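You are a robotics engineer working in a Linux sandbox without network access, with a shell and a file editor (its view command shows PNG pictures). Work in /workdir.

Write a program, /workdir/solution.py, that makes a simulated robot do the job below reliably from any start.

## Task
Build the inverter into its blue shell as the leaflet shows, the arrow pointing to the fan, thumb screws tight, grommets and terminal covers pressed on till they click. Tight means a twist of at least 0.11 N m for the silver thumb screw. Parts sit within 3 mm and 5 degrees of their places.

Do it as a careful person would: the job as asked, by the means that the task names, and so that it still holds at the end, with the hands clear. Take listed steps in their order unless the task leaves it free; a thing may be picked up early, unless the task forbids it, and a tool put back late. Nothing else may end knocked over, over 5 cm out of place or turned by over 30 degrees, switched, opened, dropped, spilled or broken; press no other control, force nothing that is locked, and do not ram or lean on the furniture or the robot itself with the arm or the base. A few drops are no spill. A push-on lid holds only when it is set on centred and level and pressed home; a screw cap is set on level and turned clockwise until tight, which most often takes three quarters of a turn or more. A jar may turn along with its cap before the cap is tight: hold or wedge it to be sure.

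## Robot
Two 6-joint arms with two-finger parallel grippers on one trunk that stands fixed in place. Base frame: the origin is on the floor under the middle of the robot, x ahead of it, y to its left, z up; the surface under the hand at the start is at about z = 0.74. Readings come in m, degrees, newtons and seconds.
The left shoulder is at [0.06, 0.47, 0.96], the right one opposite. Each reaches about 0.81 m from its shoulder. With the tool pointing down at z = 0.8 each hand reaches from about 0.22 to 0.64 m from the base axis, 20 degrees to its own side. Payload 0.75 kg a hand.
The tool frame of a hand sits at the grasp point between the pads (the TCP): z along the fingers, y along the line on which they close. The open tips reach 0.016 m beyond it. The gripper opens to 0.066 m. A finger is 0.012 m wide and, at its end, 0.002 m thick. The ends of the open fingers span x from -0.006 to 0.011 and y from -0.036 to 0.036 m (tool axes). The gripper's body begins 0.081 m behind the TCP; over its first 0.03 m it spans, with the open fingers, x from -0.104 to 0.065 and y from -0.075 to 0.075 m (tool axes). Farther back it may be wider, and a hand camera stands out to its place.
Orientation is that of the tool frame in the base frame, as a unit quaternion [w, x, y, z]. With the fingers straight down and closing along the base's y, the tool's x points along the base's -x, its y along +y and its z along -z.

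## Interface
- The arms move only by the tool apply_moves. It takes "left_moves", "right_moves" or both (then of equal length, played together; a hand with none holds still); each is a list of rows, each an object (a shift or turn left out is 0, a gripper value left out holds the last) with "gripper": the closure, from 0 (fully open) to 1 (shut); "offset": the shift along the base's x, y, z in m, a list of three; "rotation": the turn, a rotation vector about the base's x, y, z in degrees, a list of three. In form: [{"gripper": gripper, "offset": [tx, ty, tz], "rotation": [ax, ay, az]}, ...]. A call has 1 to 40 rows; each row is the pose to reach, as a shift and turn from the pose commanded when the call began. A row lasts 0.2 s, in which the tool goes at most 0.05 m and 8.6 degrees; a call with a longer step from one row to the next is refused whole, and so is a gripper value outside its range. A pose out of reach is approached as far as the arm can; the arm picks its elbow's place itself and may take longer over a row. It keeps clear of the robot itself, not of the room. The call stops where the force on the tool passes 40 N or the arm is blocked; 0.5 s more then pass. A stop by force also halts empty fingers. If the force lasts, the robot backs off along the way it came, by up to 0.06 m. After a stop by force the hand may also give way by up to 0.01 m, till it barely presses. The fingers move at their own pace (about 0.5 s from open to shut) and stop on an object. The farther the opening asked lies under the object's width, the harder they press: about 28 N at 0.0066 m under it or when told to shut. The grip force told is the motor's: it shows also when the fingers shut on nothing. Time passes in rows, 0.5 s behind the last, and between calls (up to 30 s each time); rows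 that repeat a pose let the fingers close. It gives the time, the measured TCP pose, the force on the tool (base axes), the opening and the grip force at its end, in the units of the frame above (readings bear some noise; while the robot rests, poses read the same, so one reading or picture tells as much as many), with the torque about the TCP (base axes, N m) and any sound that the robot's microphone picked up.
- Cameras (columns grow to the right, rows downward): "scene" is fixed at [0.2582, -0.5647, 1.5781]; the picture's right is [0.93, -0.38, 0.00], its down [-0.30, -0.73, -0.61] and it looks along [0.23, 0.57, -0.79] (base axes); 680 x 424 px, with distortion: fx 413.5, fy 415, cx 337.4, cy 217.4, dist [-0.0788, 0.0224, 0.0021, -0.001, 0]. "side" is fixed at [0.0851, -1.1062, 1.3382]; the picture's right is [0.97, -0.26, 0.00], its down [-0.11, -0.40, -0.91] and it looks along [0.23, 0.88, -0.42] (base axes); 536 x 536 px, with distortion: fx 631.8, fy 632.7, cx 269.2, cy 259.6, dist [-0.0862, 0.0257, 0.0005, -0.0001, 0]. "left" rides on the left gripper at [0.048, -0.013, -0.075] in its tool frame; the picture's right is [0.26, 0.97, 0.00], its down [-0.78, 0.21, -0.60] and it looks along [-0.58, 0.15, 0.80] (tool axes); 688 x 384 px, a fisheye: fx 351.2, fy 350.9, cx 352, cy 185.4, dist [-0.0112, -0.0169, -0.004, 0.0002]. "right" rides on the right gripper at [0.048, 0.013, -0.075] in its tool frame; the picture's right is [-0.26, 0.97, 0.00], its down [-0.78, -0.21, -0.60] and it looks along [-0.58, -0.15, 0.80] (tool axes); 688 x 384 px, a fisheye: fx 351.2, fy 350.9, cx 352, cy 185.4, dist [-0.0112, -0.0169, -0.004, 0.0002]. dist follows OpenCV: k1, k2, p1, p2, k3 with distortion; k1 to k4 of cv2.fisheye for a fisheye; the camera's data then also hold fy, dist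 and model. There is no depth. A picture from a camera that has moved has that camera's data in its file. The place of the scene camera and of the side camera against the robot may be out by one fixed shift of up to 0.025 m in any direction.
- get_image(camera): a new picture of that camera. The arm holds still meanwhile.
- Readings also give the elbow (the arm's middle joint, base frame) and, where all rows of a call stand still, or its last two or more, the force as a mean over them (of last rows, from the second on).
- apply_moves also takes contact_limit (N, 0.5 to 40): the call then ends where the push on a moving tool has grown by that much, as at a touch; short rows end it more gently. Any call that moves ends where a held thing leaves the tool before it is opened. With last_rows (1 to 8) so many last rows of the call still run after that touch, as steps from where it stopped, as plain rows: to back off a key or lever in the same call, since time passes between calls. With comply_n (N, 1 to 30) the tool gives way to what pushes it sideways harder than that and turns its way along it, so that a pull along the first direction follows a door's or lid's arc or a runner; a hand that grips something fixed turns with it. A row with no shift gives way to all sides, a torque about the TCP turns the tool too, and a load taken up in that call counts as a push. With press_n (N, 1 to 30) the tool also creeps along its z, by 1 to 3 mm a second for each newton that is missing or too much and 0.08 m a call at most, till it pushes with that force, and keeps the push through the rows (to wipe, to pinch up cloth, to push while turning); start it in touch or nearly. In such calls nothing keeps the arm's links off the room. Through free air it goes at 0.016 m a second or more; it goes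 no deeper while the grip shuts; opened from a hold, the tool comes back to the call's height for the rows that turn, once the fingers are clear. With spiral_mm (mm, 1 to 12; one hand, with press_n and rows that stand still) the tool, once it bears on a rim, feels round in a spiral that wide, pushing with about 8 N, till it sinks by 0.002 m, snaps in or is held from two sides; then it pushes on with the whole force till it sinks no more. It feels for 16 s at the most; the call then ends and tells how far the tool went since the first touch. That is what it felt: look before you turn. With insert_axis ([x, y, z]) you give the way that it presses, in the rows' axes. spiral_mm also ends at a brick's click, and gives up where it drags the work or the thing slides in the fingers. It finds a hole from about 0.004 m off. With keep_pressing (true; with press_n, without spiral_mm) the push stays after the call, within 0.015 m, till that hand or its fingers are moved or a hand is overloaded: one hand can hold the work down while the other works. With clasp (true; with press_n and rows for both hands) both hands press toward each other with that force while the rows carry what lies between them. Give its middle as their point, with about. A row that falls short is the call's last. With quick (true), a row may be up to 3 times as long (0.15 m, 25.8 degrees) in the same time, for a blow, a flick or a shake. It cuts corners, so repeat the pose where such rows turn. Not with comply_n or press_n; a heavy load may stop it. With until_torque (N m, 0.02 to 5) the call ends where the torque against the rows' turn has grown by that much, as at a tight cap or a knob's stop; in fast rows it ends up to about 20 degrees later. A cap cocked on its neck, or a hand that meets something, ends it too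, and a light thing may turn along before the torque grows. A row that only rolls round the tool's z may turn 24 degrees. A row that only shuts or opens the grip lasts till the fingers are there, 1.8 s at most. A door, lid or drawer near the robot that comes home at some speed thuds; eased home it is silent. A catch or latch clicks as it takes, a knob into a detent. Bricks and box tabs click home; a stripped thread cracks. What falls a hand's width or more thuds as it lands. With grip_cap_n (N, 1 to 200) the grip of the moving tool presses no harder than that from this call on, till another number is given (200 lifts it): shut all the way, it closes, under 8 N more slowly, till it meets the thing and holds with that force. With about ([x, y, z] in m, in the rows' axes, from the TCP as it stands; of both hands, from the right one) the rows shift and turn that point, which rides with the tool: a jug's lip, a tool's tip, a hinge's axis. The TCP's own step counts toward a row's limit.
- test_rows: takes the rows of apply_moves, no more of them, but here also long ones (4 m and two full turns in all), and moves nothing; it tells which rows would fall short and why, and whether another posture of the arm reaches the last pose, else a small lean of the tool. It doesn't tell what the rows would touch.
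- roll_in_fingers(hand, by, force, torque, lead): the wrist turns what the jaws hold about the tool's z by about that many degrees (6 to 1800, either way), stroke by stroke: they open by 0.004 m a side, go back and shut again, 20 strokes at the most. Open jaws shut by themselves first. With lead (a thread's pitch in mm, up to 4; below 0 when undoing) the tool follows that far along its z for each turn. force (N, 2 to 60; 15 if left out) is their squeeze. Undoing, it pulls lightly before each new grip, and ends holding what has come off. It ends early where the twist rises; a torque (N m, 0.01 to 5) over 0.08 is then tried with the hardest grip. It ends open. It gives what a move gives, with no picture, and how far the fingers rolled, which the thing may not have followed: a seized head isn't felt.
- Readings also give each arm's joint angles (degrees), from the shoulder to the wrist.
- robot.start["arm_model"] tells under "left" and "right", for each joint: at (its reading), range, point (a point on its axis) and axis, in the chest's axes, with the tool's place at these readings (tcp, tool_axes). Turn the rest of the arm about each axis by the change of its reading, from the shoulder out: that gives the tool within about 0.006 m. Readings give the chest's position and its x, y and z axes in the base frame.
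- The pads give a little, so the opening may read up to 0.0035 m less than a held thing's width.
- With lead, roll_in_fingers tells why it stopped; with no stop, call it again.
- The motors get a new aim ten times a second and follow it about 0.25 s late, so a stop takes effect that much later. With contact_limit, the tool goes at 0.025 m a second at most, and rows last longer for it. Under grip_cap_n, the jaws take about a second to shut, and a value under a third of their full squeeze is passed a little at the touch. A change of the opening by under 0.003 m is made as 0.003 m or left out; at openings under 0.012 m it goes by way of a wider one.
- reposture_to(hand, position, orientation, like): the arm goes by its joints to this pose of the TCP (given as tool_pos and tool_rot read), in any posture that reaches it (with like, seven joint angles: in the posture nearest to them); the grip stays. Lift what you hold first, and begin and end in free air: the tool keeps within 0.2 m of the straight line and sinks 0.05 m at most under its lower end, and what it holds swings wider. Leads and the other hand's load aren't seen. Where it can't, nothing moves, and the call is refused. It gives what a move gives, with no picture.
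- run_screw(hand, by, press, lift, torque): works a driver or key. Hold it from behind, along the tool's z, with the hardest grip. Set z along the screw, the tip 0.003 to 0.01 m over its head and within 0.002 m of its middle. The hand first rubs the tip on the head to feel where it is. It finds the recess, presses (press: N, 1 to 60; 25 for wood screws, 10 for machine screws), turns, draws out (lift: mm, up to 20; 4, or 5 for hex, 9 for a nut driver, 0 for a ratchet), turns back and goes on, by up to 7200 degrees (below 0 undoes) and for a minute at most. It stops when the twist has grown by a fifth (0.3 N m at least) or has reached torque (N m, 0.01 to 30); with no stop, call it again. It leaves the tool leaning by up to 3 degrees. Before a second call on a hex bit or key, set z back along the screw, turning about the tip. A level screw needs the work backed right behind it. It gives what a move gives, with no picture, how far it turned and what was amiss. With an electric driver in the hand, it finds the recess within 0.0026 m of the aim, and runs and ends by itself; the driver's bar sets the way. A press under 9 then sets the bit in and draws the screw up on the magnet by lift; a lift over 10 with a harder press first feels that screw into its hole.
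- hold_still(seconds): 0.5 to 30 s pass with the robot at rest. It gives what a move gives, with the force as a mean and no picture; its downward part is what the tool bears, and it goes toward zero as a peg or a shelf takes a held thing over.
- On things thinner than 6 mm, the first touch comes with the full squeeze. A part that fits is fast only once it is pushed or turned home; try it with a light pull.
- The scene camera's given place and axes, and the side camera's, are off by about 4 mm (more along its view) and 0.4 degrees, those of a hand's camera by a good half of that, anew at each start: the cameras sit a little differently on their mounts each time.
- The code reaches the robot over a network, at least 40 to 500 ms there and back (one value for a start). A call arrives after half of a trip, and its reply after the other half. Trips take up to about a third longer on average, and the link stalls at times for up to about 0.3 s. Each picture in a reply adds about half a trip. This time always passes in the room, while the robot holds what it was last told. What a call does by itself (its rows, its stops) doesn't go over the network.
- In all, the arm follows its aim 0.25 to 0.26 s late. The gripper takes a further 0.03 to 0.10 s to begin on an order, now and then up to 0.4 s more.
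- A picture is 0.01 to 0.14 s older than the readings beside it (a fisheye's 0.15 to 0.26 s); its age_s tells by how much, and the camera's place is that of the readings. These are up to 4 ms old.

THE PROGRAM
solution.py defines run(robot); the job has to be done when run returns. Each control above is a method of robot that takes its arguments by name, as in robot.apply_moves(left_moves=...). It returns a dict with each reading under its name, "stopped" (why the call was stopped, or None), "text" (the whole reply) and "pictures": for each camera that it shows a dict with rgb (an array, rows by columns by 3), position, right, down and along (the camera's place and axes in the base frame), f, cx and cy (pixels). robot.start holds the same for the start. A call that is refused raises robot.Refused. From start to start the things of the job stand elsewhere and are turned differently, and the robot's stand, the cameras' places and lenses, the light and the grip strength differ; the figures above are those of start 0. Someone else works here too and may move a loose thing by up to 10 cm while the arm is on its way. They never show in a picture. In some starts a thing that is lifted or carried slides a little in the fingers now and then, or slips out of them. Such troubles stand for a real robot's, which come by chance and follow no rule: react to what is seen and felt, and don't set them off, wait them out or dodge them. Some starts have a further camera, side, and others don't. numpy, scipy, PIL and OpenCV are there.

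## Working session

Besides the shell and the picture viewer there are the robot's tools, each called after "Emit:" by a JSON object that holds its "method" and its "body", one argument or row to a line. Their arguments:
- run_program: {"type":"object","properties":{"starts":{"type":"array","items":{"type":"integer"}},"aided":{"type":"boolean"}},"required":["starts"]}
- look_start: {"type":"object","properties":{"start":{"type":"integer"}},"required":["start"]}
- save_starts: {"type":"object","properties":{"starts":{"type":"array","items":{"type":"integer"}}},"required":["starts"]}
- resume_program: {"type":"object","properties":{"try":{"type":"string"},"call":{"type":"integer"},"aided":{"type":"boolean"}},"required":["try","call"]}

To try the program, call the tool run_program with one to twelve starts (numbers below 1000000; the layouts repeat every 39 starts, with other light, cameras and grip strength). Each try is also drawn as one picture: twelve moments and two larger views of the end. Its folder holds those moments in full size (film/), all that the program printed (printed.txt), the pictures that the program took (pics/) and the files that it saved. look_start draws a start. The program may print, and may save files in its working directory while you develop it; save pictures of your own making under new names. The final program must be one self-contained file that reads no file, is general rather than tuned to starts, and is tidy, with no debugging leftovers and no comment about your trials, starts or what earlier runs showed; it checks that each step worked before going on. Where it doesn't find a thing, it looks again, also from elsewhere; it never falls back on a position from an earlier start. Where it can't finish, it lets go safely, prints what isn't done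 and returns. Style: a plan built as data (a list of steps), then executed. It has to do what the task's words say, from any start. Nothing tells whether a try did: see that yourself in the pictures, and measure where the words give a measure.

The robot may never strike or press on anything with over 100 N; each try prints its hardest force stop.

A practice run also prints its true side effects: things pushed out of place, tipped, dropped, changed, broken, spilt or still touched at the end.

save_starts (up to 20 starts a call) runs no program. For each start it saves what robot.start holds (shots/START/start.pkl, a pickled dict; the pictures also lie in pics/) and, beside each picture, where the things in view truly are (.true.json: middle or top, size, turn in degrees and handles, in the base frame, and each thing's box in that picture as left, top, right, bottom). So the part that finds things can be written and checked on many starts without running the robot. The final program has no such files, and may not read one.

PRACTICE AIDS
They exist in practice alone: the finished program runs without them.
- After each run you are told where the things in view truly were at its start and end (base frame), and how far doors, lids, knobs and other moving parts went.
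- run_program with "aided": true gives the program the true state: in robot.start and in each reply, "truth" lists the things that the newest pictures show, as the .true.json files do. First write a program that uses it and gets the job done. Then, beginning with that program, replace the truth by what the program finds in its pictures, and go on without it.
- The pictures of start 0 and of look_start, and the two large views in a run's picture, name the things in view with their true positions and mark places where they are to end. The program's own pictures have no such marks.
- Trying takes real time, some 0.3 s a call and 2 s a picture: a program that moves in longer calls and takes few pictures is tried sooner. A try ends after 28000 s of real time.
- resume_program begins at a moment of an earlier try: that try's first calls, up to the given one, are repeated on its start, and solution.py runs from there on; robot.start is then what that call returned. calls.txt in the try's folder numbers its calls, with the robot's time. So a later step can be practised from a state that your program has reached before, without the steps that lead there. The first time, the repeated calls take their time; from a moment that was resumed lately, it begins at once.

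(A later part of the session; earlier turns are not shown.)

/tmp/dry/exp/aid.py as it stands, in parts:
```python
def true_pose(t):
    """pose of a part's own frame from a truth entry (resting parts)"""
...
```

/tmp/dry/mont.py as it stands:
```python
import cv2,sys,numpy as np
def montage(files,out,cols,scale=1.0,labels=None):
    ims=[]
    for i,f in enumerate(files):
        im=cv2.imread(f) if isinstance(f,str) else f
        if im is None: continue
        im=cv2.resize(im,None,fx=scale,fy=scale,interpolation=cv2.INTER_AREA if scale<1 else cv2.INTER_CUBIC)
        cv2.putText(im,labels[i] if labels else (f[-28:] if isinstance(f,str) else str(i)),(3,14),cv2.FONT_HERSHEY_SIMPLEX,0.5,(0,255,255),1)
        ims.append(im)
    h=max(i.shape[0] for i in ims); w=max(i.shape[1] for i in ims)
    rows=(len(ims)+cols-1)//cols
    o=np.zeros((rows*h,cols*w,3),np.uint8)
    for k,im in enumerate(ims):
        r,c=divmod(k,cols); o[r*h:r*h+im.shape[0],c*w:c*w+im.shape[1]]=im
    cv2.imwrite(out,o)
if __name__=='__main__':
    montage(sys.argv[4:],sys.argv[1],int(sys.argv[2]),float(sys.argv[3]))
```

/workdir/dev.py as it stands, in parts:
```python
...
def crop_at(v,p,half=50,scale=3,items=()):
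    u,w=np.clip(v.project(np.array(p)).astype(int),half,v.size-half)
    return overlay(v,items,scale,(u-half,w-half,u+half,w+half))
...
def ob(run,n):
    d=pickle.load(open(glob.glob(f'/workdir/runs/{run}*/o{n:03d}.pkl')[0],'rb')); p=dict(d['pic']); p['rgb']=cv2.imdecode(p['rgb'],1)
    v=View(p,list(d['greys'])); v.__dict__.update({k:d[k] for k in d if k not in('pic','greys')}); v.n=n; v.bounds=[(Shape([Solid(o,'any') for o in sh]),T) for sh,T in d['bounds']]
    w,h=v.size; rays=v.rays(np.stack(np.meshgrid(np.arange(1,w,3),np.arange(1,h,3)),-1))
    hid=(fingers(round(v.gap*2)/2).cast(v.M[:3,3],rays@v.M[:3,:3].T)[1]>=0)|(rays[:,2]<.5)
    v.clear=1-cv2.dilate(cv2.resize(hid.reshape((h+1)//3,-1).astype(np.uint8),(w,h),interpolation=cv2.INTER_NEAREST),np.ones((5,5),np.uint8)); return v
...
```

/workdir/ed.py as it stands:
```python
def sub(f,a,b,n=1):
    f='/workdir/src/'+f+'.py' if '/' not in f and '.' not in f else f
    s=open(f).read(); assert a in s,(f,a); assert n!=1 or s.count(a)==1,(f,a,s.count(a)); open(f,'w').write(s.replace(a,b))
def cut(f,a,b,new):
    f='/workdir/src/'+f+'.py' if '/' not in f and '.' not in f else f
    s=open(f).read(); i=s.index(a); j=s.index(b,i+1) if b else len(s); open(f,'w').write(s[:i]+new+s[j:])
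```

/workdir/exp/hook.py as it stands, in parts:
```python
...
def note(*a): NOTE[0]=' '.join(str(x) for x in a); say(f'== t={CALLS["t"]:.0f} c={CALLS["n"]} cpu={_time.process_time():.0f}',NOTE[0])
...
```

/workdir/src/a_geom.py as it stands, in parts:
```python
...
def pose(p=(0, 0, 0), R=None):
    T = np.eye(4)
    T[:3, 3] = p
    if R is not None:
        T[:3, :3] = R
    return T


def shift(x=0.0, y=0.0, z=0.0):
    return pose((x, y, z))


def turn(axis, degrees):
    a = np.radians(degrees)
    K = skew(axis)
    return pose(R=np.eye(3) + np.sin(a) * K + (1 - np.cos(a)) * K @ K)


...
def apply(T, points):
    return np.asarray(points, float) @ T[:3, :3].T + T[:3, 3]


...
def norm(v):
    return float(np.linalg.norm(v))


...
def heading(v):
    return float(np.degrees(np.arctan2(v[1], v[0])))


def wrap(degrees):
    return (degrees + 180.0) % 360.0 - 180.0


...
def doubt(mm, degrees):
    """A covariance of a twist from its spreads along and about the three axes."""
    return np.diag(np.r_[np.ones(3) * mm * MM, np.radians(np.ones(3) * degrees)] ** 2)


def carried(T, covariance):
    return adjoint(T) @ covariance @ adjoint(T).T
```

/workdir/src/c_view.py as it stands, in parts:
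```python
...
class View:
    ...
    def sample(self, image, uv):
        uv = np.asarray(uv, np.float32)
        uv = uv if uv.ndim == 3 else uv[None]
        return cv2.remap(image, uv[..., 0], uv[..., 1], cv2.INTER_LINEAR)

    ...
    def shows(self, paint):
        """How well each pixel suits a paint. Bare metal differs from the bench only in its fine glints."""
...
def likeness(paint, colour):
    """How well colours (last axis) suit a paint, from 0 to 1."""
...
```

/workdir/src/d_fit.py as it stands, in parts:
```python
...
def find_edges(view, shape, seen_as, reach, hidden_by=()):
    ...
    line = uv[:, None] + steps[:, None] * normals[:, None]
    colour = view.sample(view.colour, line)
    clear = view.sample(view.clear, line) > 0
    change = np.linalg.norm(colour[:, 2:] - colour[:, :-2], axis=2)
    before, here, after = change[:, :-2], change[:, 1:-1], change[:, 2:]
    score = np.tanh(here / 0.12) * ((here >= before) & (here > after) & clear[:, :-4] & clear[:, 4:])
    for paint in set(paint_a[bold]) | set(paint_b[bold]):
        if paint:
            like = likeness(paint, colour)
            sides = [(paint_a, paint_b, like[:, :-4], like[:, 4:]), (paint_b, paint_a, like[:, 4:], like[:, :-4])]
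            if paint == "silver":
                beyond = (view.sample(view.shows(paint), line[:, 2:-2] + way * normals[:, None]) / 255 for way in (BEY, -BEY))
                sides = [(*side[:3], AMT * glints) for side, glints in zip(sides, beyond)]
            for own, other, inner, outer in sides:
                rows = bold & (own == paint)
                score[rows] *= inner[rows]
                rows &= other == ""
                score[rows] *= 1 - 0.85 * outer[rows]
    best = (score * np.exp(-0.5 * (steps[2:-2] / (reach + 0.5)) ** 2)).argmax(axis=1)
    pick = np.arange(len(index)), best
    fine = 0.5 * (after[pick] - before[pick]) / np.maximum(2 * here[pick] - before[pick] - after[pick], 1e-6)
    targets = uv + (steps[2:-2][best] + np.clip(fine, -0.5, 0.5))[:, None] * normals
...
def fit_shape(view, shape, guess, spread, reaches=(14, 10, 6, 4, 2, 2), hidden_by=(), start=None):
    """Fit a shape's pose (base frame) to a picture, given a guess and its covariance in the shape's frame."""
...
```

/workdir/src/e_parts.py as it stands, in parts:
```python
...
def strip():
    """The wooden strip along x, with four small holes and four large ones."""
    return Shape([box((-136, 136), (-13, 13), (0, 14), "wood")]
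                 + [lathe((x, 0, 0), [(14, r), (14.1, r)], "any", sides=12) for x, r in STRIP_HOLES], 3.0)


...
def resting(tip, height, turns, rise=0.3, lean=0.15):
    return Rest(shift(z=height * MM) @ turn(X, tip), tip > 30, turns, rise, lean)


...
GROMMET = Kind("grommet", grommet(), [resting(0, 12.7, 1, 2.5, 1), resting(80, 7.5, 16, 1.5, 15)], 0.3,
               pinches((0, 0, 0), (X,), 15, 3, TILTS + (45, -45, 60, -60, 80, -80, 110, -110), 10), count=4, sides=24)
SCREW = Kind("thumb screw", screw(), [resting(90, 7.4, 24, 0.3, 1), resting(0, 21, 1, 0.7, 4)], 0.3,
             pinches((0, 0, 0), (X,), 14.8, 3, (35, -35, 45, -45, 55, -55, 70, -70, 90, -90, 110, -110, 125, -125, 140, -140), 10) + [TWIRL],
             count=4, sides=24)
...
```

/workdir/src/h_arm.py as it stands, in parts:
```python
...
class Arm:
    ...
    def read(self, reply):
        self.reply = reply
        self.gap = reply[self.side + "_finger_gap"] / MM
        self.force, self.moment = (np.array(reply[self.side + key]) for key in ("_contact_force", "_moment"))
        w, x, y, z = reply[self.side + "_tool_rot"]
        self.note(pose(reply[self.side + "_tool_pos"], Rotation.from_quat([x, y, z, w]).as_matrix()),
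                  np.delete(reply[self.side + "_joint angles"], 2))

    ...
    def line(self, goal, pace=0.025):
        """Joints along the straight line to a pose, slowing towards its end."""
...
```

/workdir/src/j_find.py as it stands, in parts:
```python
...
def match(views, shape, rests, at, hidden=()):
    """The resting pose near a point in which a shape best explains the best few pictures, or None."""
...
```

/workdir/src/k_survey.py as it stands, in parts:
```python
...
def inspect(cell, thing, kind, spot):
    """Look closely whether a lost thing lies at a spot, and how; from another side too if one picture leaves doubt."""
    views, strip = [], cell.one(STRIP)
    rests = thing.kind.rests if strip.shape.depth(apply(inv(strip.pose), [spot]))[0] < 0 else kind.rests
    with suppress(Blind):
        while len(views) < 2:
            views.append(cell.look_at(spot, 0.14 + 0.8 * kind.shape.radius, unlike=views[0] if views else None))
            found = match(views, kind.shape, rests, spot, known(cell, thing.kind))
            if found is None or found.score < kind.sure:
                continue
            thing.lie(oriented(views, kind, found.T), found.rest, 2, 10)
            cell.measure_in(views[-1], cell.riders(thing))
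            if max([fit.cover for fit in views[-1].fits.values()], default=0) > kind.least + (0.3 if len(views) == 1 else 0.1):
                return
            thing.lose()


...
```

```bash
cd /workdir && cat exp/hook.py ed.py build.py see.py sc5.py; cat dev.py
```

```text
import pickle,time as _time,traceback,glob,sys
np.set_printoptions(linewidth=200,precision=2,suppress=True)
SIX=np.array([1e3,1e3,1e3,57.3,57.3,57.3])
NOTE=['']; COUNT=[0]; LOG=open('log.txt','w'); CALLS={'n':0,'t':0,'truth':[]}; KEEP=True; CELL=[None]
def say(*a): print(*a,file=LOG); LOG.flush()
def note(*a): NOTE[0]=' '.join(str(x) for x in a); say(f'== t={CALLS["t"]:.0f} c={CALLS["n"]} cpu={_time.process_time():.0f}',NOTE[0])
def short(t): return {'lower shell':'low','upper shell':'up','circuit board':'board','thermal pad':'pad','fan end':'fan','outlet end':'out','grommet':'gro','thumb screw':'scr','red cover':'red','black cover':'blk'}.get(t.name,t.name)+(str(CELL[0].all(t.kind).index(t)) if t.kind.count>1 else '')
def true_near(t):
    key=t.name.split()[-1] if t.kind in(BOARD,PAD,SCREW,RED_COVER,BLACK_COVER) else t.name.split()[0]
    c=[x for x in CALLS['truth'] if key in x['name']]
    if not c: return ''
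    x=min(c,key=lambda x:norm(np.array(x['centre'])-t.middle)); return f"true{(np.array(x['centre'])*1e3).round()} y{x['yaw']} t{x['tilt']}"
def where(t): return f'{short(t)}{(t.middle*1e3).round()} y{heading(t.pose[:3,0]):.0f} t{angle_between(t.pose[:3,2],Z):.0f}' if not t.lost else short(t)+' lost'
class Spy:
    def __init__(s,robot): s.r=robot; s.start=robot.start; s.Refused=robot.Refused
    def __getattr__(s,name):
        def call(**k):
            try: r=getattr(s.r,name)(**k)
            except s.Refused as e: say('   !! REFUSED',name,e); CALLS['n']+=1; raise
            CALLS['n']+=1; CALLS['t']=r.get('time',CALLS['t'])
            if name=='get_image': CALLS['truth']=r.get('truth',[])
            extra=[l for l in r['text'].split('\n') if l and not l.startswith(('time','left','right','chest','stops so far','truth'))]
            if extra and name!='get_image': say('   !!',r.get('time'),' | '.join(extra)[:300])
            return r
        return call
def _overlay(view,items,scale=1.5):
    im=cv2.resize((255*(view.rgb[:,:,::-1]/255.)**.75).astype(np.uint8),None,fx=scale,fy=scale,interpolation=cv2.INTER_CUBIC)
    for shape,T,col in items:
        Tc=inv(view.T)@T; P=apply(Tc,shape.samples[shape.outline(inv(Tc)[:3,3]),:3]); uv=((view.pixels(P[P[:,2]>.01])+.5)*scale).astype(int)
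        uv=uv[(uv>=0).all(1)&(uv<im.shape[1::-1]).all(1)]; im[uv[:,1],uv[:,0]]=col
    return im
def around(owner,name):
    def deco(f):
        old=getattr(owner,name) if owner else globals()[name]
        new=lambda *a,**k: f(old,*a,**k)
        setattr(owner,name,new) if owner else globals().__setitem__(name,new)
    return deco
@around(Cell,'observe')
def _(old,self,arm,*a):
    before={t:t.pose for t in self.things}; tool=arm.tool.pose
    v=old(self,arm,*a); COUNT[0]+=1; v.n=COUNT[0]
    def mv(t): return norm((apply(inv(arm.tool.pose)@t.pose,t.shape.middle)-apply(inv(tool)@before[t],t.shape.middle)))*1e3
    say(f' o{COUNT[0]} {arm.side[0]} '+' '.join(f'{short(t)}:{f.cover:.2f}/{mv(t):.1f}' for t,f in v.fits.items())+' | '+' '.join(f'{short(t)}:{f.cover:.2f}({f.seen})' for t,f in v.missed.items() if f.seen>12))
    pickle.dump(dict(T=v.T,M=arm.camera.T,gap=arm.gap,side=arm.side,things=[(t.name,t.pose) for t in self.things],fits=[self.things.index(t) for t in v.fits],missed=[self.things.index(t) for t in v.missed],note=NOTE[0],time=CALLS['t'],tool=arm.tool.pose,load=arm.load and self.things.index(arm.load),pic=CALLS['pic'],greys=arm.greys,truth=CALLS['truth'],bounds=[([o.corners*1e3 for o in sh.solids],T) for sh,T in self.bounds]),open(f'o{COUNT[0]:03d}.pkl','wb'))
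    return v
@around(Arm,'take')
def _(old,self,picture): CALLS['pic']=dict(picture,rgb=cv2.imencode('.png',picture['rgb'],[16,1])[1]); return old(self,picture)
N=[0]; NUD=open('nudges.txt','w'); STE=open('steers.txt','w')
@around(Arm,'settle')
def _(old,self,goal,spot,*a,**k):
    N[0]=0; r=old(self,goal,spot,*a,**k); say(f'  settle n={N[0]} left={r:.2f}',-twist(inv(self.tool.pose@spot)@goal)*SIX); return r
@around(Arm,'nudge')
def _(old,self,step):
    q=self.q; old(self,step); N[0]+=1; NUD.write(' '.join(f'{x:.3f}' for x in np.r_[N[0],step,self.q-q,self.bias,self.drag])+'\n'); NUD.flush()
@around(Arm,'steer')
def _(old,self,path,gap=None,free=True):
    q=self.q; b=self.bias.copy(); d=self.drag.copy(); old(self,path,gap,free); late=path[-1]-([q]+list(path))[len(path)//2]
    if free: STE.write(self.side+' '+(short(self.load) if self.load else '-')+' '+' '.join(f'{x:.3f}' for x in np.r_[path[-1],late,self.q-path[-1],b,d])+'\n'); STE.flush()
def _trouble(self,*a):
    Exception.__init__(self,*a); say('   TROUBLE',a,'@',' < '.join(f.name for f in traceback.extract_stack()[-2:-14:-1] if f.name not in('_','<lambda>')))
Trouble.__init__=_trouble
@around(None,'search')
def _(old,views,kind,*a):
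    r=old(views,kind,*a); say('  search',kind.name,' '.join(f'{m.score:.2f}/{m.gain*1e6:.0f}@{m.T[0,3]:.3f},{m.T[1,3]:.3f}' for m in r)); return r
@around(None,'inspect')
def _(old,cell,thing,kind,spot):
    note('inspect',thing.name,spot*1e3); old(cell,thing,kind,spot); say('  ->',where(thing),true_near(thing))
@around(None,'oriented')
def _(old,views,kind,T):
    say('  match',kind.name,round(sys._getframe(2).f_locals['found'].score,2)); return old(views,kind,T)
@around(Cell,'measure_in')
def _(old,self,view,things,*a):
    old(self,view,things,*a)
    if sys._getframe(2).f_code.co_name=='inspect': say('  fit',[round(f.cover,2) for f in view.fits.values()],[round(f.cover,2) for f in view.missed.values()])
@around(None,'close_in')
def _(old,cell,leg):
    a=leg.arm; note('take',where(leg.thing),a.side,'tilt',steepness(leg.grasp),'w',leg.grasp.width,'q',a.joints_for(leg.pick@leg.grasp.T)); old(cell,leg)
    say('  shut',f'{a.gap:.1f}',twist(inv(leg.thing.pose@leg.grasp.T@TIPS)@a.tool.pose@TIPS)*SIX,where(leg.thing),true_near(leg.thing))
@around(None,'pick')
def _(old,cell,leg):
    old(cell,leg); say('  inhand',f'{leg.arm.gap:.1f}',twist(leg.grasp.T@leg.thing.T)*SIX)
@around(Berth,'approach')
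def _(old,self):
    note('bring',short(self.thing),'to','seat' if self.site.seat is not None else 'bench' if self.host is self.cell.bench else 'strip',(self.host.pose@self.place)[:3,3]*1e3,'q',self.arm.joints_for(self.goal(0))); old(self)
def _state(b,tag): say(f'  {tag}',b.off*SIX,'F',b.arm.force,f'gap {b.arm.gap:.1f}')
@around(Berth,'enter')
def _(old,self,h): old(self,h); _state(self,f'entered {h}')
@around(Berth,'sink')
def _(old,self,h): r=old(self,h); _state(self,f'sunk {r}'); return r
@around(Berth,'push')
def _(old,self,f): old(self,f); _state(self,f'push {f} ({self.arm.force@self.axis:.0f})')
@around(Berth,'seen')
def _(old,self):
    r=old(self); say('  result',short(self.thing),r,self.off*SIX,true_near(self.thing),'case',true_near(self.cell.one(LOWER))); return r
@around(None,'wind')
def _(old,arm,angle,*a):
    play=arm.play; row=[]
    def spy(*a,**k):
        try: play(*a,**k)
        finally: row.append(f'{arm.moment[2]:.2f}')
    arm.play=spy
    try: return old(arm,angle,*a)
    finally: del arm.play; say('  wind',angle,' '.join(row),f'gap {arm.gap:.1f} F',arm.force)
@around(None,'take_head')
def _(old,b,angle): old(b,angle); say('  head',b.off[:3]*1e3,true_near(b.thing))
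@around(None,'slide')
def _(old,cell,move):
    note('slide to',move.leg.place[:2,3],round(heading(move.leg.place[:3,0])),len(move.sweep)); old(cell,move); say('  slid',where(move.leg.thing),true_near(move.leg.thing))
@around(None,'seek')
def _(old,cell,thing): note('seek',short(thing)); old(cell,thing)
# ---- checkpoints
def _names():
    K=[k for k in globals().values() if isinstance(k,Kind)]; return {k.name:k for k in K},[s for st in PLAN for s in st.seats]
def checkpoint(cell):
    K,seats=_names(); F=cell.belief.frames
    if any(a.load for a in cell.arms): return
    d=dict(P=cell.belief.P,bounds=[([o.corners*1e3 for o in sh.solids],T,sh.spacing*1e3) for sh,T in cell.bounds],count=COUNT[0],n=CALLS['n'],time=CALLS['t'],
      frames=[(f.T,F.index(f.parent) if f.parent else None) for f in F],
      things=[(t.name,next((i for i,r in enumerate(t.kind.rests) if r is t.rest),None),next((i for i,s in enumerate(seats) if s is t.seat),None),t.watched,t.last_seen) for t in cell.things],
      arms=[(a.joints.offset,a.q,a.aim,a.aim_known,a.bias,a.drag,a.greys) for a in cell.arms])
    pickle.dump(d,open(f'ck{CALLS["n"]:04d}.pkl','wb')); say('CHECKPOINT',CALLS['n'],CALLS['t'])
def restore(cell,d):
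    K,seats=_names()
    for name,r,s,w,ls in d['things']:
        t=cell.add(K[name]); t.rest=None if r is None else t.kind.rests[r]; t.seat=None if s is None else seats[s]; t.watched=w; t.last_seen=ls
    F=cell.belief.frames
    for f,(T,p) in zip(F,d['frames']): f.T=T; f.parent=None if p is None else F[p]
    for a,x in zip(cell.arms,d['arms']): a.joints.offset,a.joints.q,a.aim,a.aim_known,a.bias,a.drag,a.greys=x
    cell.belief.P=d['P']; cell.bounds=[(Shape([Solid(o,'any') for o in sh],sp),T) for sh,T,sp in d['bounds']]; cell.one(LOWER).seat=np.eye(4); COUNT[0]=d['count']; CALLS['n']=d['n']
@around(None,'stand_case')
def _(old,cell,*a): checkpoint(cell); note('plan'); old(cell,*a)
@around(None,'fetch')
def _(old,cell,step): checkpoint(cell); return old(cell,step)
RESUME=[None]
@around(None,'calibrate')
def _(old,cell):
    CELL[0]=cell
    if not RESUME[0]: old(cell)
@around(None,'survey')
def _(old,cell):
    if RESUME[0]: return restore(cell,RESUME[0])
    old(cell); note('surveyed',' '.join(where(t) for t in cell.things))
@around(None,'run')
def _(old,robot):
    if robot.start['time']>0:
        for f in sorted(glob.glob('/workdir/runs/*/ck*.pkl'))[::-1]:
            d=pickle.load(open(f,'rb'))
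            if all(np.abs(np.delete(robot.start[s+'_joint angles'],2)-x[1]).max()<.6 for s,x in zip(('left','right'),d['arms'])) and abs(d['time']-robot.start['time'])<3: RESUME[0]=d; say('resumed',f); break
        else: print('no checkpoint',robot.start['time']); return
        robot.start['pictures']=pickle.load(open('/workdir/shots/0/start.pkl','rb'))['pictures']
    try: old(Spy(robot))
    except Exception: say(traceback.format_exc()); print(traceback.format_exc()[-700:])
    note('end')
def sub(f,a,b,n=1):
    f='/workdir/src/'+f+'.py' if '/' not in f and '.' not in f else f
    s=open(f).read(); assert a in s,(f,a); assert n!=1 or s.count(a)==1,(f,a,s.count(a)); open(f,'w').write(s.replace(a,b))
def cut(f,a,b,new):
    f='/workdir/src/'+f+'.py' if '/' not in f and '.' not in f else f
    s=open(f).read(); i=s.index(a); j=s.index(b,i+1) if b else len(s); open(f,'w').write(s[:i]+new+s[j:])
import sys,glob
"""build.py [extra files]: concatenates src/*.py (all, or those before the letter given as -x) and extras into solution.py"""
args=sys.argv[1:]; upto='z'
if args and args[0].startswith('-'): upto=args.pop(0)[1]
s=''.join(open(f).read() for f in sorted(glob.glob('/workdir/src/*.py')) if f.split('/')[-1][0]<=upto)
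for a in args: s+='\n\n'+open(a).read()
if args: s='import os; os.environ["OMP_NUM_THREADS"]=os.environ["OPENBLAS_NUM_THREADS"]="1"\n'+s
open('/workdir/solution.py','w').write(s); compile(s,'solution.py','exec'); print(len(s.splitlines()),'lines')
"""see.py RUN n n n ... [z=scale] [c=x0,y0,x1,y1] [b] -> v/see.png"""
from dev import *
a=sys.argv[2:]; opt=dict(x.split('=') for x in a if '=' in x); z=float(opt.get('z',1)); ims=[]; run=sys.argv[1]
for x in a:
    if ':' in x: run,x=x.split(':')
    if not x.isdigit(): continue
    v=ob(run,int(x)); im=drawn(v,z,'b' in a)
    if 'c' in opt: x0,y0,x1,y1=[int(float(c)*z) for c in opt['c'].split(',')]; im=np.ascontiguousarray(im[y0:y1,x0:x1])
    cv2.putText(im,f'{v.n} {v.note[:24]}',(4,14),0,.45,(255,255,255),1); ims.append(im)
k=max(1,min(len(ims),1500//ims[0].shape[1])); ims+=[ims[0]*0]*(-len(ims)%k); cv2.imwrite('v/see.png',np.vstack([np.hstack(ims[i:i+k]) for i in range(0,len(ims),k)]))
from dev import *
import dev
exec(open('exp/aid.py').read().split('KINDS=')[0])
C=[]
for run,ns in (('028_start9',(28,29,30,31,33,38,39,41)),('028_start3',(25,26,27,28,29,30,31,32))):
  for n in ns:
    v=ob(run,n); spot=np.array([float(x) for x in v.note.split('[')[1].strip(']').split()])*1e-3
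    m=match([v],SCREW.shape,SCREW.rests[:1],spot,[]); c=[true_pose(t) for t in v.truth if 'screw' in t['name']]; C.append((v,m,min(c,key=lambda T:norm((T-m.T)[:3,3]))))
for dev.BEY,dev.AMT in ((4,0),(3,1),(4,1),(6,1),(5,.8)):
    out=[]; ims=[]
    for v,m,T in C:
        f=fit_shape(v,SCREW.shape,m.T,carried(pose(R=m.T[:3,:3].T),doubt([2,2,.5],[1,1,10]))+doubt(.1,.1),(6,4,2,2))
        g=fit_shape(v,SCREW.shape,m.T@shift(0,0,.001)@turn(Y,0)@pose(R=m.T[:3,:3].T)@turn(Z,8)@shift(.0015,.001)@pose(R=m.T[:3,:3]),carried(pose(R=m.T[:3,:3].T),doubt([2,2,.5],[1,1,10]))+doubt(.1,.1),(6,4,2,2))
        b=fit_shape(v,SCREW.shape,shift(0.03,.02)@m.T,carried(pose(R=m.T[:3,:3].T),doubt([2,2,.5],[1,1,10]))+doubt(.1,.1),(6,4,2,2))
        r=fit_shape(v,SCREW.shape,m.T@pose(R=m.T[:3,:3].T)@turn(Z,100)@pose(R=m.T[:3,:3]),carried(pose(R=m.T[:3,:3].T),doubt([2,2,.5],[1,1,10]))+doubt(.1,.1),(6,4,2,2))
        out.append((f.cover,abs(wrap(heading(T[:3,2])-heading(f.T[:3,2]))),norm((f.T-g.T)[:3,3])*1e3,b.cover,r.cover)); ims.append(crop_at(v,apply(f.T,SCREW.shape.middle),36,5,[(SCREW.shape,f.T)]))
    out=np.array(out); print(dev.BEY,dev.AMT,'cover',np.percentile(out[:,0],[0,25,50]),'ang',np.percentile(out[:,1],[50,75,100]),'rep',np.percentile(out[:,2],[50,75,100]),'blank',out[:,3].max().round(2),'turned',np.percentile(out[:,4],[50,100]))
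    if dev.BEY==6: cv2.imwrite('v/a.png',np.vstack([np.hstack(ims[i:i+4]) for i in range(0,16,4)])[:1080])
import os; os.environ["OMP_NUM_THREADS"]=os.environ["OPENBLAS_NUM_THREADS"]="1"
import pickle,glob,json,os,sys,time
for _f in sorted(glob.glob('/workdir/src/*.py')): exec(compile(open(_f).read(),_f,'exec'))
from mont import montage
np.set_printoptions(linewidth=200,precision=2,suppress=True)
def load(run,name='log'): return pickle.load(open(glob.glob(f'/workdir/runs/{run}*/{name}.pkl')[0],'rb'))
def overlay(view,items,scale=2,crop=None,gamma=0.75):
    im=(255*(view.rgb[:,:,::-1]/255.)**gamma).astype(np.uint8)
    im=cv2.resize(im,None,fx=scale,fy=scale,interpolation=cv2.INTER_CUBIC)
    cols=[(0,0,255),(0,255,0),(255,0,255),(0,255,255),(255,255,0)]
    for k,(shape,T) in enumerate(items):
        Tc=inv(view.T)@T
        idx=shape.outline(inv(Tc)[:3,3]); P=apply(Tc,shape.samples[idx,:3]); uv=view.pixels(P[P[:,2]>.01])
        for u,v in (uv+.5)*scale-.5:
            if -5<u<1e4 and -5<v<1e4: cv2.circle(im,(int(round(u)),int(round(v))),0 if scale<2.5 else 1,cols[k%5],-1)
    if crop is not None:
        x0,y0,x1,y1=[int(c*scale) for c in crop]; im=im[y0:y1,x0:x1]
    return np.ascontiguousarray(im)
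def crop_at(v,p,half=50,scale=3,items=()):
    u,w=np.clip(v.project(np.array(p)).astype(int),half,v.size-half)
    return overlay(v,items,scale,(u-half,w-half,u+half,w+half))
def rect(v,F,o,ax,ay,x,y,res=5,gamma=.6,step=10):
    xs=np.arange(x[0],x[1],1/res); ys=np.arange(y[1],y[0],-1/res); P=np.array(o)+xs[None,:,None]*np.array(ax)+ys[:,None,None]*np.array(ay)
    uv=v.project(apply(F,P*MM)).astype(np.float32); im=cv2.remap(v.rgb[:,:,::-1].copy(),uv[...,0],uv[...,1],cv2.INTER_CUBIC); im=(255*(im/255.)**gamma).astype(np.uint8)
    for a in range(-400,400,step):
        for b in range(-400,400,step):
            if x[0]<a<x[1] and y[0]<b<y[1]: cv2.circle(im,(int((a-x[0])*res),int((y[1]-b)*res)),1,(0,255,255),-1)
        if x[0]<a<x[1]: cv2.putText(im,str(a),(int((a-x[0])*res)-10,im.shape[0]-4),0,.35,(0,255,0),1)
        if y[0]<a<y[1]: cv2.putText(im,str(a),(1,int((y[1]-a)*res)+4),0,.35,(0,255,0),1)
    return im
def tune(make,params,obs,fixed=(),rounds=(4,3,2,2),prior=1.0,verbose=True):
    """obs: list of dict(view,T,spread[,guess,extra]); joint fit of the dims and each pose (Schur)"""
    P=dict(params); names=[k for k in P if k not in fixed]; P0=dict(P)
    for o in obs: o.setdefault('guess',o['T'].copy())
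    for reach in rounds:
        H=np.eye(len(names))/prior**2/25; b=np.array([P0[k]-P[k] for k in names])/prior**2/25; cov=[]
        sh=make(**P); S=sh.samples; D=[]
        for k in names:
            s2=make(**{**P,k:P[k]+0.01}); d=np.zeros((len(S),3))
            for si,(a,c) in enumerate(zip(sh.solids,s2.solids)):
                dc=(c.corners-a.corners)/0.01
                if not np.abs(dc).max()>1e-9 or not a.drawn: continue
                rows=np.flatnonzero(S[:,13]==si); j=0
                for e in a.edges:
                    cnt=max(1,round(norm(e[1]-e[0])/sh.spacing)); t=((np.arange(cnt)+.5)/cnt)[:,None]
                    i0=np.abs(a.corners-e[0]).sum(1).argmin(); i1=np.abs(a.corners-e[1]).sum(1).argmin()
                    d[rows[j:j+cnt]]=dc[i0]*(1-t)+dc[i1]*t; j+=cnt
            D.append(d)
        D=np.array(D)
        for o in obs:
            v=o['view']
            f=fit_shape(v,sh,o['guess'],o['spread'],(reach,),start=o['T'],hidden_by=o.get('hid',())); o['T']=f.T; o['cover']=f.cover; cov.append(f.cover)
            sa=inv(v.T)@f.T; e=find_edges(v,sh,sa,reach,[(a,inv(v.T)@b_) for a,b_ in o.get('hid',())])
            if len(e.index)<6: continue
            miss,J=edge_misfit(v,sa,e); sc=max(.6,reach/3); w=e.weights/(1+(miss/sc)**2)**2
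            Jd=np.einsum('knj,nj->nk',D[:,e.index],J[:,:3])
            pr=np.linalg.inv(o['spread']); A=pr+J.T@(w[:,None]*J); B=J.T@(w[:,None]*Jd); g=J.T@(w*miss)-pr@twist(inv(o['guess'])@f.T)
            H+=Jd.T@(w[:,None]*Jd)-B.T@np.linalg.solve(A,B); b+=Jd.T@(w*miss)-B.T@np.linalg.solve(A,g)
        st=np.linalg.solve(H,b)
        for k,s in zip(names,st): P[k]+=s
    sd=np.sqrt(np.diag(np.linalg.inv(H)))
    if verbose: print('cover',np.round(np.percentile(cov,[0,10,50,90]),2),', '.join(f'{k}={P[k]:.2f}'+(f'(±{s:.1f})' if s>.15 else '') for k,s in zip(names,sd)))
    return P
def read_pic(path):
    p=json.load(open(path[:-3]+'json')); p['rgb']=cv2.imread(path)[:,:,::-1].copy(); return p
def start_of(s): return pickle.load(open(f'/workdir/shots/{s}/start.pkl','rb'))
def obs(run,n):
    d=pickle.load(open(glob.glob(f'/workdir/runs/{run}*/o{n:03d}.pkl')[0],'rb')); p=dict(d['pic']); p['rgb']=cv2.imdecode(p['rgb'],1)
    v=View(p); v.T=d['T']; v.things=d['things']; v.gap=d['gap']; v.M=d['M']; v.side=d['side']; v.load=d['load']; v.note=d.get('note'); v.tool=d.get('tool'); v.n=n
    w,h=v.size; rays=v.rays(np.stack(np.meshgrid(np.arange(1,w,3),np.arange(1,h,3)),-1))
    hid=(fingers(round(v.gap*2)/2).cast(v.M[:3,3],rays@v.M[:3,:3].T)[1]>=0)|(rays[:,2]<.5)
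    v.clear=1-cv2.dilate(cv2.resize(hid.reshape((h+1)//3,-1).astype(np.uint8),(w,h),interpolation=cv2.INTER_NEAREST),np.ones((5,5),np.uint8)); return v
def all_obs(run): return [obs(run,int(f[-7:-4])) for f in sorted(glob.glob(f'/workdir/runs/{run}*/o???.pkl'))]
def poses(v,k): return [T for n,T in v.things if n==k]
def survey_log(s,run='027'):
    d=pickle.load(open(f'/workdir/runs/{run}_start{s}/log.pkl','rb'))
    for l in d['log']: l['pic']=dict(l['pic'],rgb=cv2.imdecode(l['pic']['rgb'],1))
    for k,p in d['start']['pictures'].items(): p['rgb']=cv2.imdecode(p['rgb'],1)
    return d
def replay(s,run='027'):
    d=survey_log(s,run)
    class R: start=d['start']
    cell=Cell(R); [a.sight_fingers(d['start']['pictures'][a.side]) for a in cell.arms]; shots=[]
    for l in d['log'][1:]:
        a=cell.arms[l['side']=='right']; a.read(l['reply']); v=a.take(l['pic']); v.arm,v.reply=a,l['reply']; shots.append(v)
    tr={(t['name'],tuple(t['centre'])):t for l in d['log'] for t in l['truth']}
    return cell,shots,list(tr.values())

def calibrated(s):
    cell,V,tr=replay(s); c=pickle.load(open(f'/workdir/v/cal{s}.pkl','rb')); K={k.name:k for k in list(globals().values()) if isinstance(k,Kind)}
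    for v,T in zip(V,c['T']): v.T=T
    return V,tr,[(n,K[n].shape,T) for n,T in c['things']],[(Shape([Solid(o,'any') for o in sh]),T) for sh,T in c['B']]
KINDS={k.name:k for k in list(globals().values()) if isinstance(k,Kind)}
def ob(run,n):
    d=pickle.load(open(glob.glob(f'/workdir/runs/{run}*/o{n:03d}.pkl')[0],'rb')); p=dict(d['pic']); p['rgb']=cv2.imdecode(p['rgb'],1)
    v=View(p,list(d['greys'])); v.__dict__.update({k:d[k] for k in d if k not in('pic','greys')}); v.n=n; v.bounds=[(Shape([Solid(o,'any') for o in sh]),T) for sh,T in d['bounds']]
    w,h=v.size; rays=v.rays(np.stack(np.meshgrid(np.arange(1,w,3),np.arange(1,h,3)),-1))
    hid=(fingers(round(v.gap*2)/2).cast(v.M[:3,3],rays@v.M[:3,:3].T)[1]>=0)|(rays[:,2]<.5)
    v.clear=1-cv2.dilate(cv2.resize(hid.reshape((h+1)//3,-1).astype(np.uint8),(w,h),interpolation=cv2.INTER_NEAREST),np.ones((5,5),np.uint8)); return v
def drawn(v,scale=1.0,bare=False):
    im=cv2.resize((255*(v.rgb[:,:,::-1]/255.)**.75).astype(np.uint8),None,fx=scale,fy=scale,interpolation=cv2.INTER_CUBIC)
    for k in [] if bare else v.fits+v.missed:
        n,T=v.things[k]; shape=KINDS[n].shape; col=(0,0,255) if k in v.missed else (0,255,255) if k==v.load else (0,255,0)
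        Tc=inv(v.T)@T; P=apply(Tc,shape.samples[shape.outline(inv(Tc)[:3,3]),:3]); uv=((v.pixels(P[P[:,2]>.01])+.5)*scale).astype(int)
        uv=uv[(uv>=0).all(1)&(uv<im.shape[1::-1]).all(1)]; im[uv[:,1],uv[:,0]]=col
    return im
```

```bash
cd /workdir && cat > /tmp/e.py <<'EOF'
from ed import *
cut('d_fit','            like = likeness(paint, colour)','            for own, other, inner, outer in sides:','''            like = likeness(paint, colour)
            sides = [(paint_a, paint_b, like[:, :-4], like[:, 4:]), (paint_b, paint_a, like[:, 4:], like[:, :-4])]
            if paint == "silver":
                glints = {way: view.sample(view.shows(paint), line[:, 2:-2] + way * normals[:, None]) / 255 for way in (-6, -3, 3, 6)}
                sides = [(paint_a, paint_b, glints[-3], glints[6]), (paint_b, paint_a, glints[3], glints[-6])]
''')
EOF
PYTHONPATH=. python /tmp/e.py; cat > sc5.py <<'EOF'
from dev import *
import dev
exec(open('exp/aid.py').read().split('KINDS=')[0])
C=[]
for run,ns in (('028_start9',(28,29,30,31,33,38,39,41)),('028_start3',(25,26,27,28,29,30,31,32))):
  for n in ns:
    v=ob(run,n); spot=np.array([float(x) for x in v.note.split('[')[1].strip(']').split()])*1e-3
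    m=match([v],SCREW.shape,SCREW.rests[:1],spot,[]); c=[true_pose(t) for t in v.truth if 'screw' in t['name']]; C.append((v,m,min(c,key=lambda T:norm((T-m.T)[:3,3]))))
def spun(T,a): 
    c=apply(T,SCREW.shape.middle); return pose(c)@turn(Z,a)@pose(-c)@T
out=[]; ims=[]
for v,m,T in C:
    sp=lambda T: carried(pose(R=T[:3,:3].T),doubt([2,2,.5],[1,1,10]))+doubt(.1,.1)
    fit=lambda T: fit_shape(v,SCREW.shape,T,sp(T),(10,6,4,2,2))
    f=fit(m.T); g=fit(shift(.0015,.001)@spun(m.T,8)); b=fit(shift(0.03,.02)@m.T); r=fit(spun(m.T,100))
    out.append((f.cover,abs(wrap(heading(T[:3,2])-heading(f.T[:3,2]))),norm((f.T-g.T)[:3,3])*1e3,b.cover,r.cover,m.score)); ims.append(crop_at(v,apply(f.T,SCREW.shape.middle),36,5,[(SCREW.shape,f.T),(SCREW.shape,g.T)]))
out=np.array(out); print(out.T)
cv2.imwrite('v/a.png',np.vstack([np.hstack(ims[i:i+4]) for i in range(0,16,4)])[:1080])
EOF
python sc5.py
```

```text
[[0.56 0.68 0.64 0.55 0.64 0.54 0.56 0.73 0.52 0.5  0.64 0.66 0.56 0.61 0.59 0.42]
 [3.24 0.83 1.36 3.22 1.92 1.08 0.82 0.74 0.48 4.98 0.32 0.59 1.03 1.59 0.55 2.84]
 [0.75 0.08 0.03 0.03 0.16 0.04 1.73 0.12 0.58 0.13 2.84 0.09 1.23 0.13 1.85 5.  ]
 [0.   0.   0.   0.06 0.   0.06 0.   0.   0.   0.   0.   0.   0.   0.   0.   0.  ]
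 [0.18 0.23 0.19 0.19 0.24 0.31 0.21 0.25 0.23 0.27 0.25 0.22 0.22 0.31 0.3  0.27]
 [0.8  0.82 0.92 0.83 0.78 0.94 0.89 0.73 0.76 0.75 0.87 0.9  0.79 0.68 0.77 0.49]]
```

```bash
cd /workdir && cat > /tmp/e.py <<'EOF'
from ed import *
sub('k_survey','''            if max([fit.cover for fit in views[-1].fits.values()], default=0) > kind.least + (0.3 if len(views) == 1 else 0.1):
                return
''','''            doubtful = len(views) == 1 and found.score < 0.65
            if max([fit.cover for fit in views[-1].fits.values()], default=0) > kind.least + (0.3 if doubtful else 0.1):
                return
''')
sub('e_parts','resting(0, 21, 1, 0.7, 4)], 0.3,','resting(0, 21, 1, 0.7, 4)], 0.38,')
sub('e_parts','''             count=4, sides=24)
RED''','''             count=4, sides=24, least=0.32)
RED''')
EOF
PYTHONPATH=. python /tmp/e.py; python build.py exp/hook.py; mkdir -p old/src_ctx7; cp src/* old/src_ctx7/
```

```text
2554 lines
```

View /workdir/v/a.png

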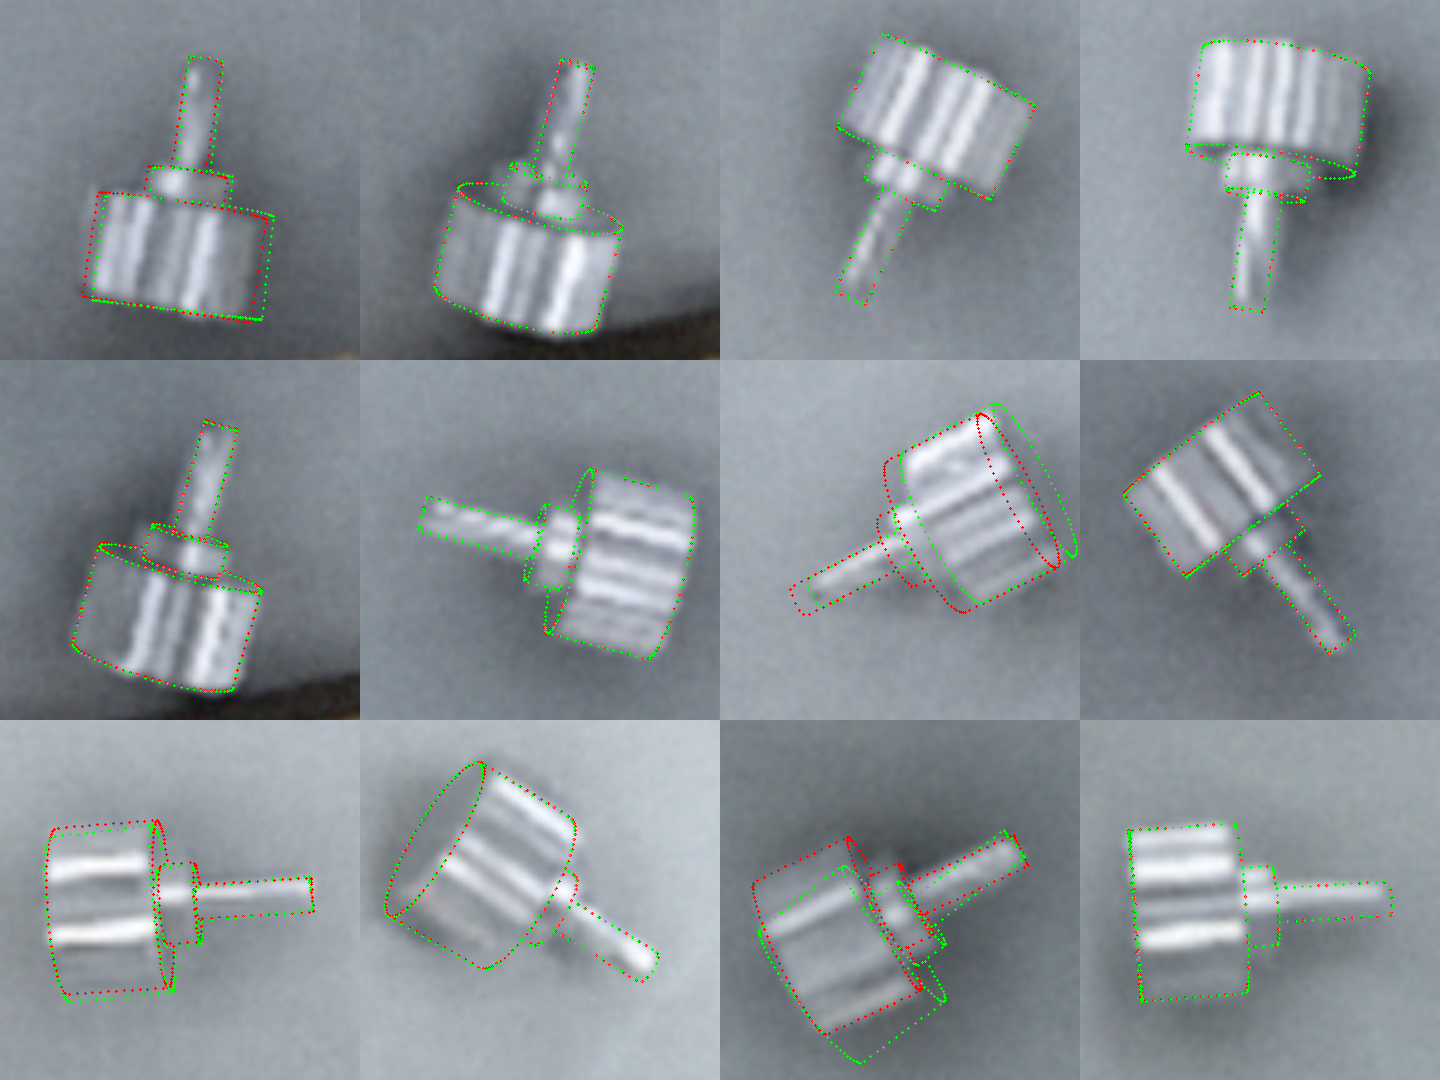

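```bash
cd /workdir && cat > /tmp/e.py <<'EOF'
from ed import *
sub('d_fit','''                glints = {way: view.sample(view.shows(paint), line[:, 2:-2] + way * normals[:, None]) / 255 for way in (-6, -3, 3, 6)}
                sides = [(paint_a, paint_b, glints[-3], glints[6]), (paint_b, paint_a, glints[3], glints[-6])]
''','''                glints = {way: view.sample(view.shows(paint), line[:, 2:-2] + way * normals[:, None]) / 255 for way in (-6, -3, 3, 6)}
                sides = [(own, other, inner * np.maximum(glints[way], 1 - outer), outer * glints[-2 * way])
                         for (own, other, inner, outer), way in zip(sides, (-3, 3))]
''')
EOF
PYTHONPATH=. python /tmp/e.py; python sc5.py; python build.py exp/hook.py
```

```text
[[0.62 0.69 0.64 0.54 0.63 0.54 0.56 0.73 0.52 0.5  0.64 0.66 0.56 0.61 0.59 0.42]
 [0.37 0.85 1.36 3.18 1.94 1.08 0.82 0.74 0.48 4.98 0.32 0.59 1.03 1.59 0.55 2.84]
 [1.53 0.08 0.03 0.02 0.11 0.04 1.73 0.12 0.58 0.13 2.84 0.09 1.23 0.13 1.85 5.  ]
 [0.   0.   0.1  0.09 0.   0.1  0.   0.   0.   0.   0.   0.   0.   0.   0.   0.  ]
 [0.18 0.23 0.19 0.2  0.2  0.31 0.21 0.25 0.23 0.27 0.24 0.22 0.22 0.31 0.3  0.27]
 [0.8  0.82 0.92 0.83 0.78 0.94 0.89 0.73 0.76 0.75 0.87 0.9  0.79 0.68 0.77 0.49]]
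2555 lines
```

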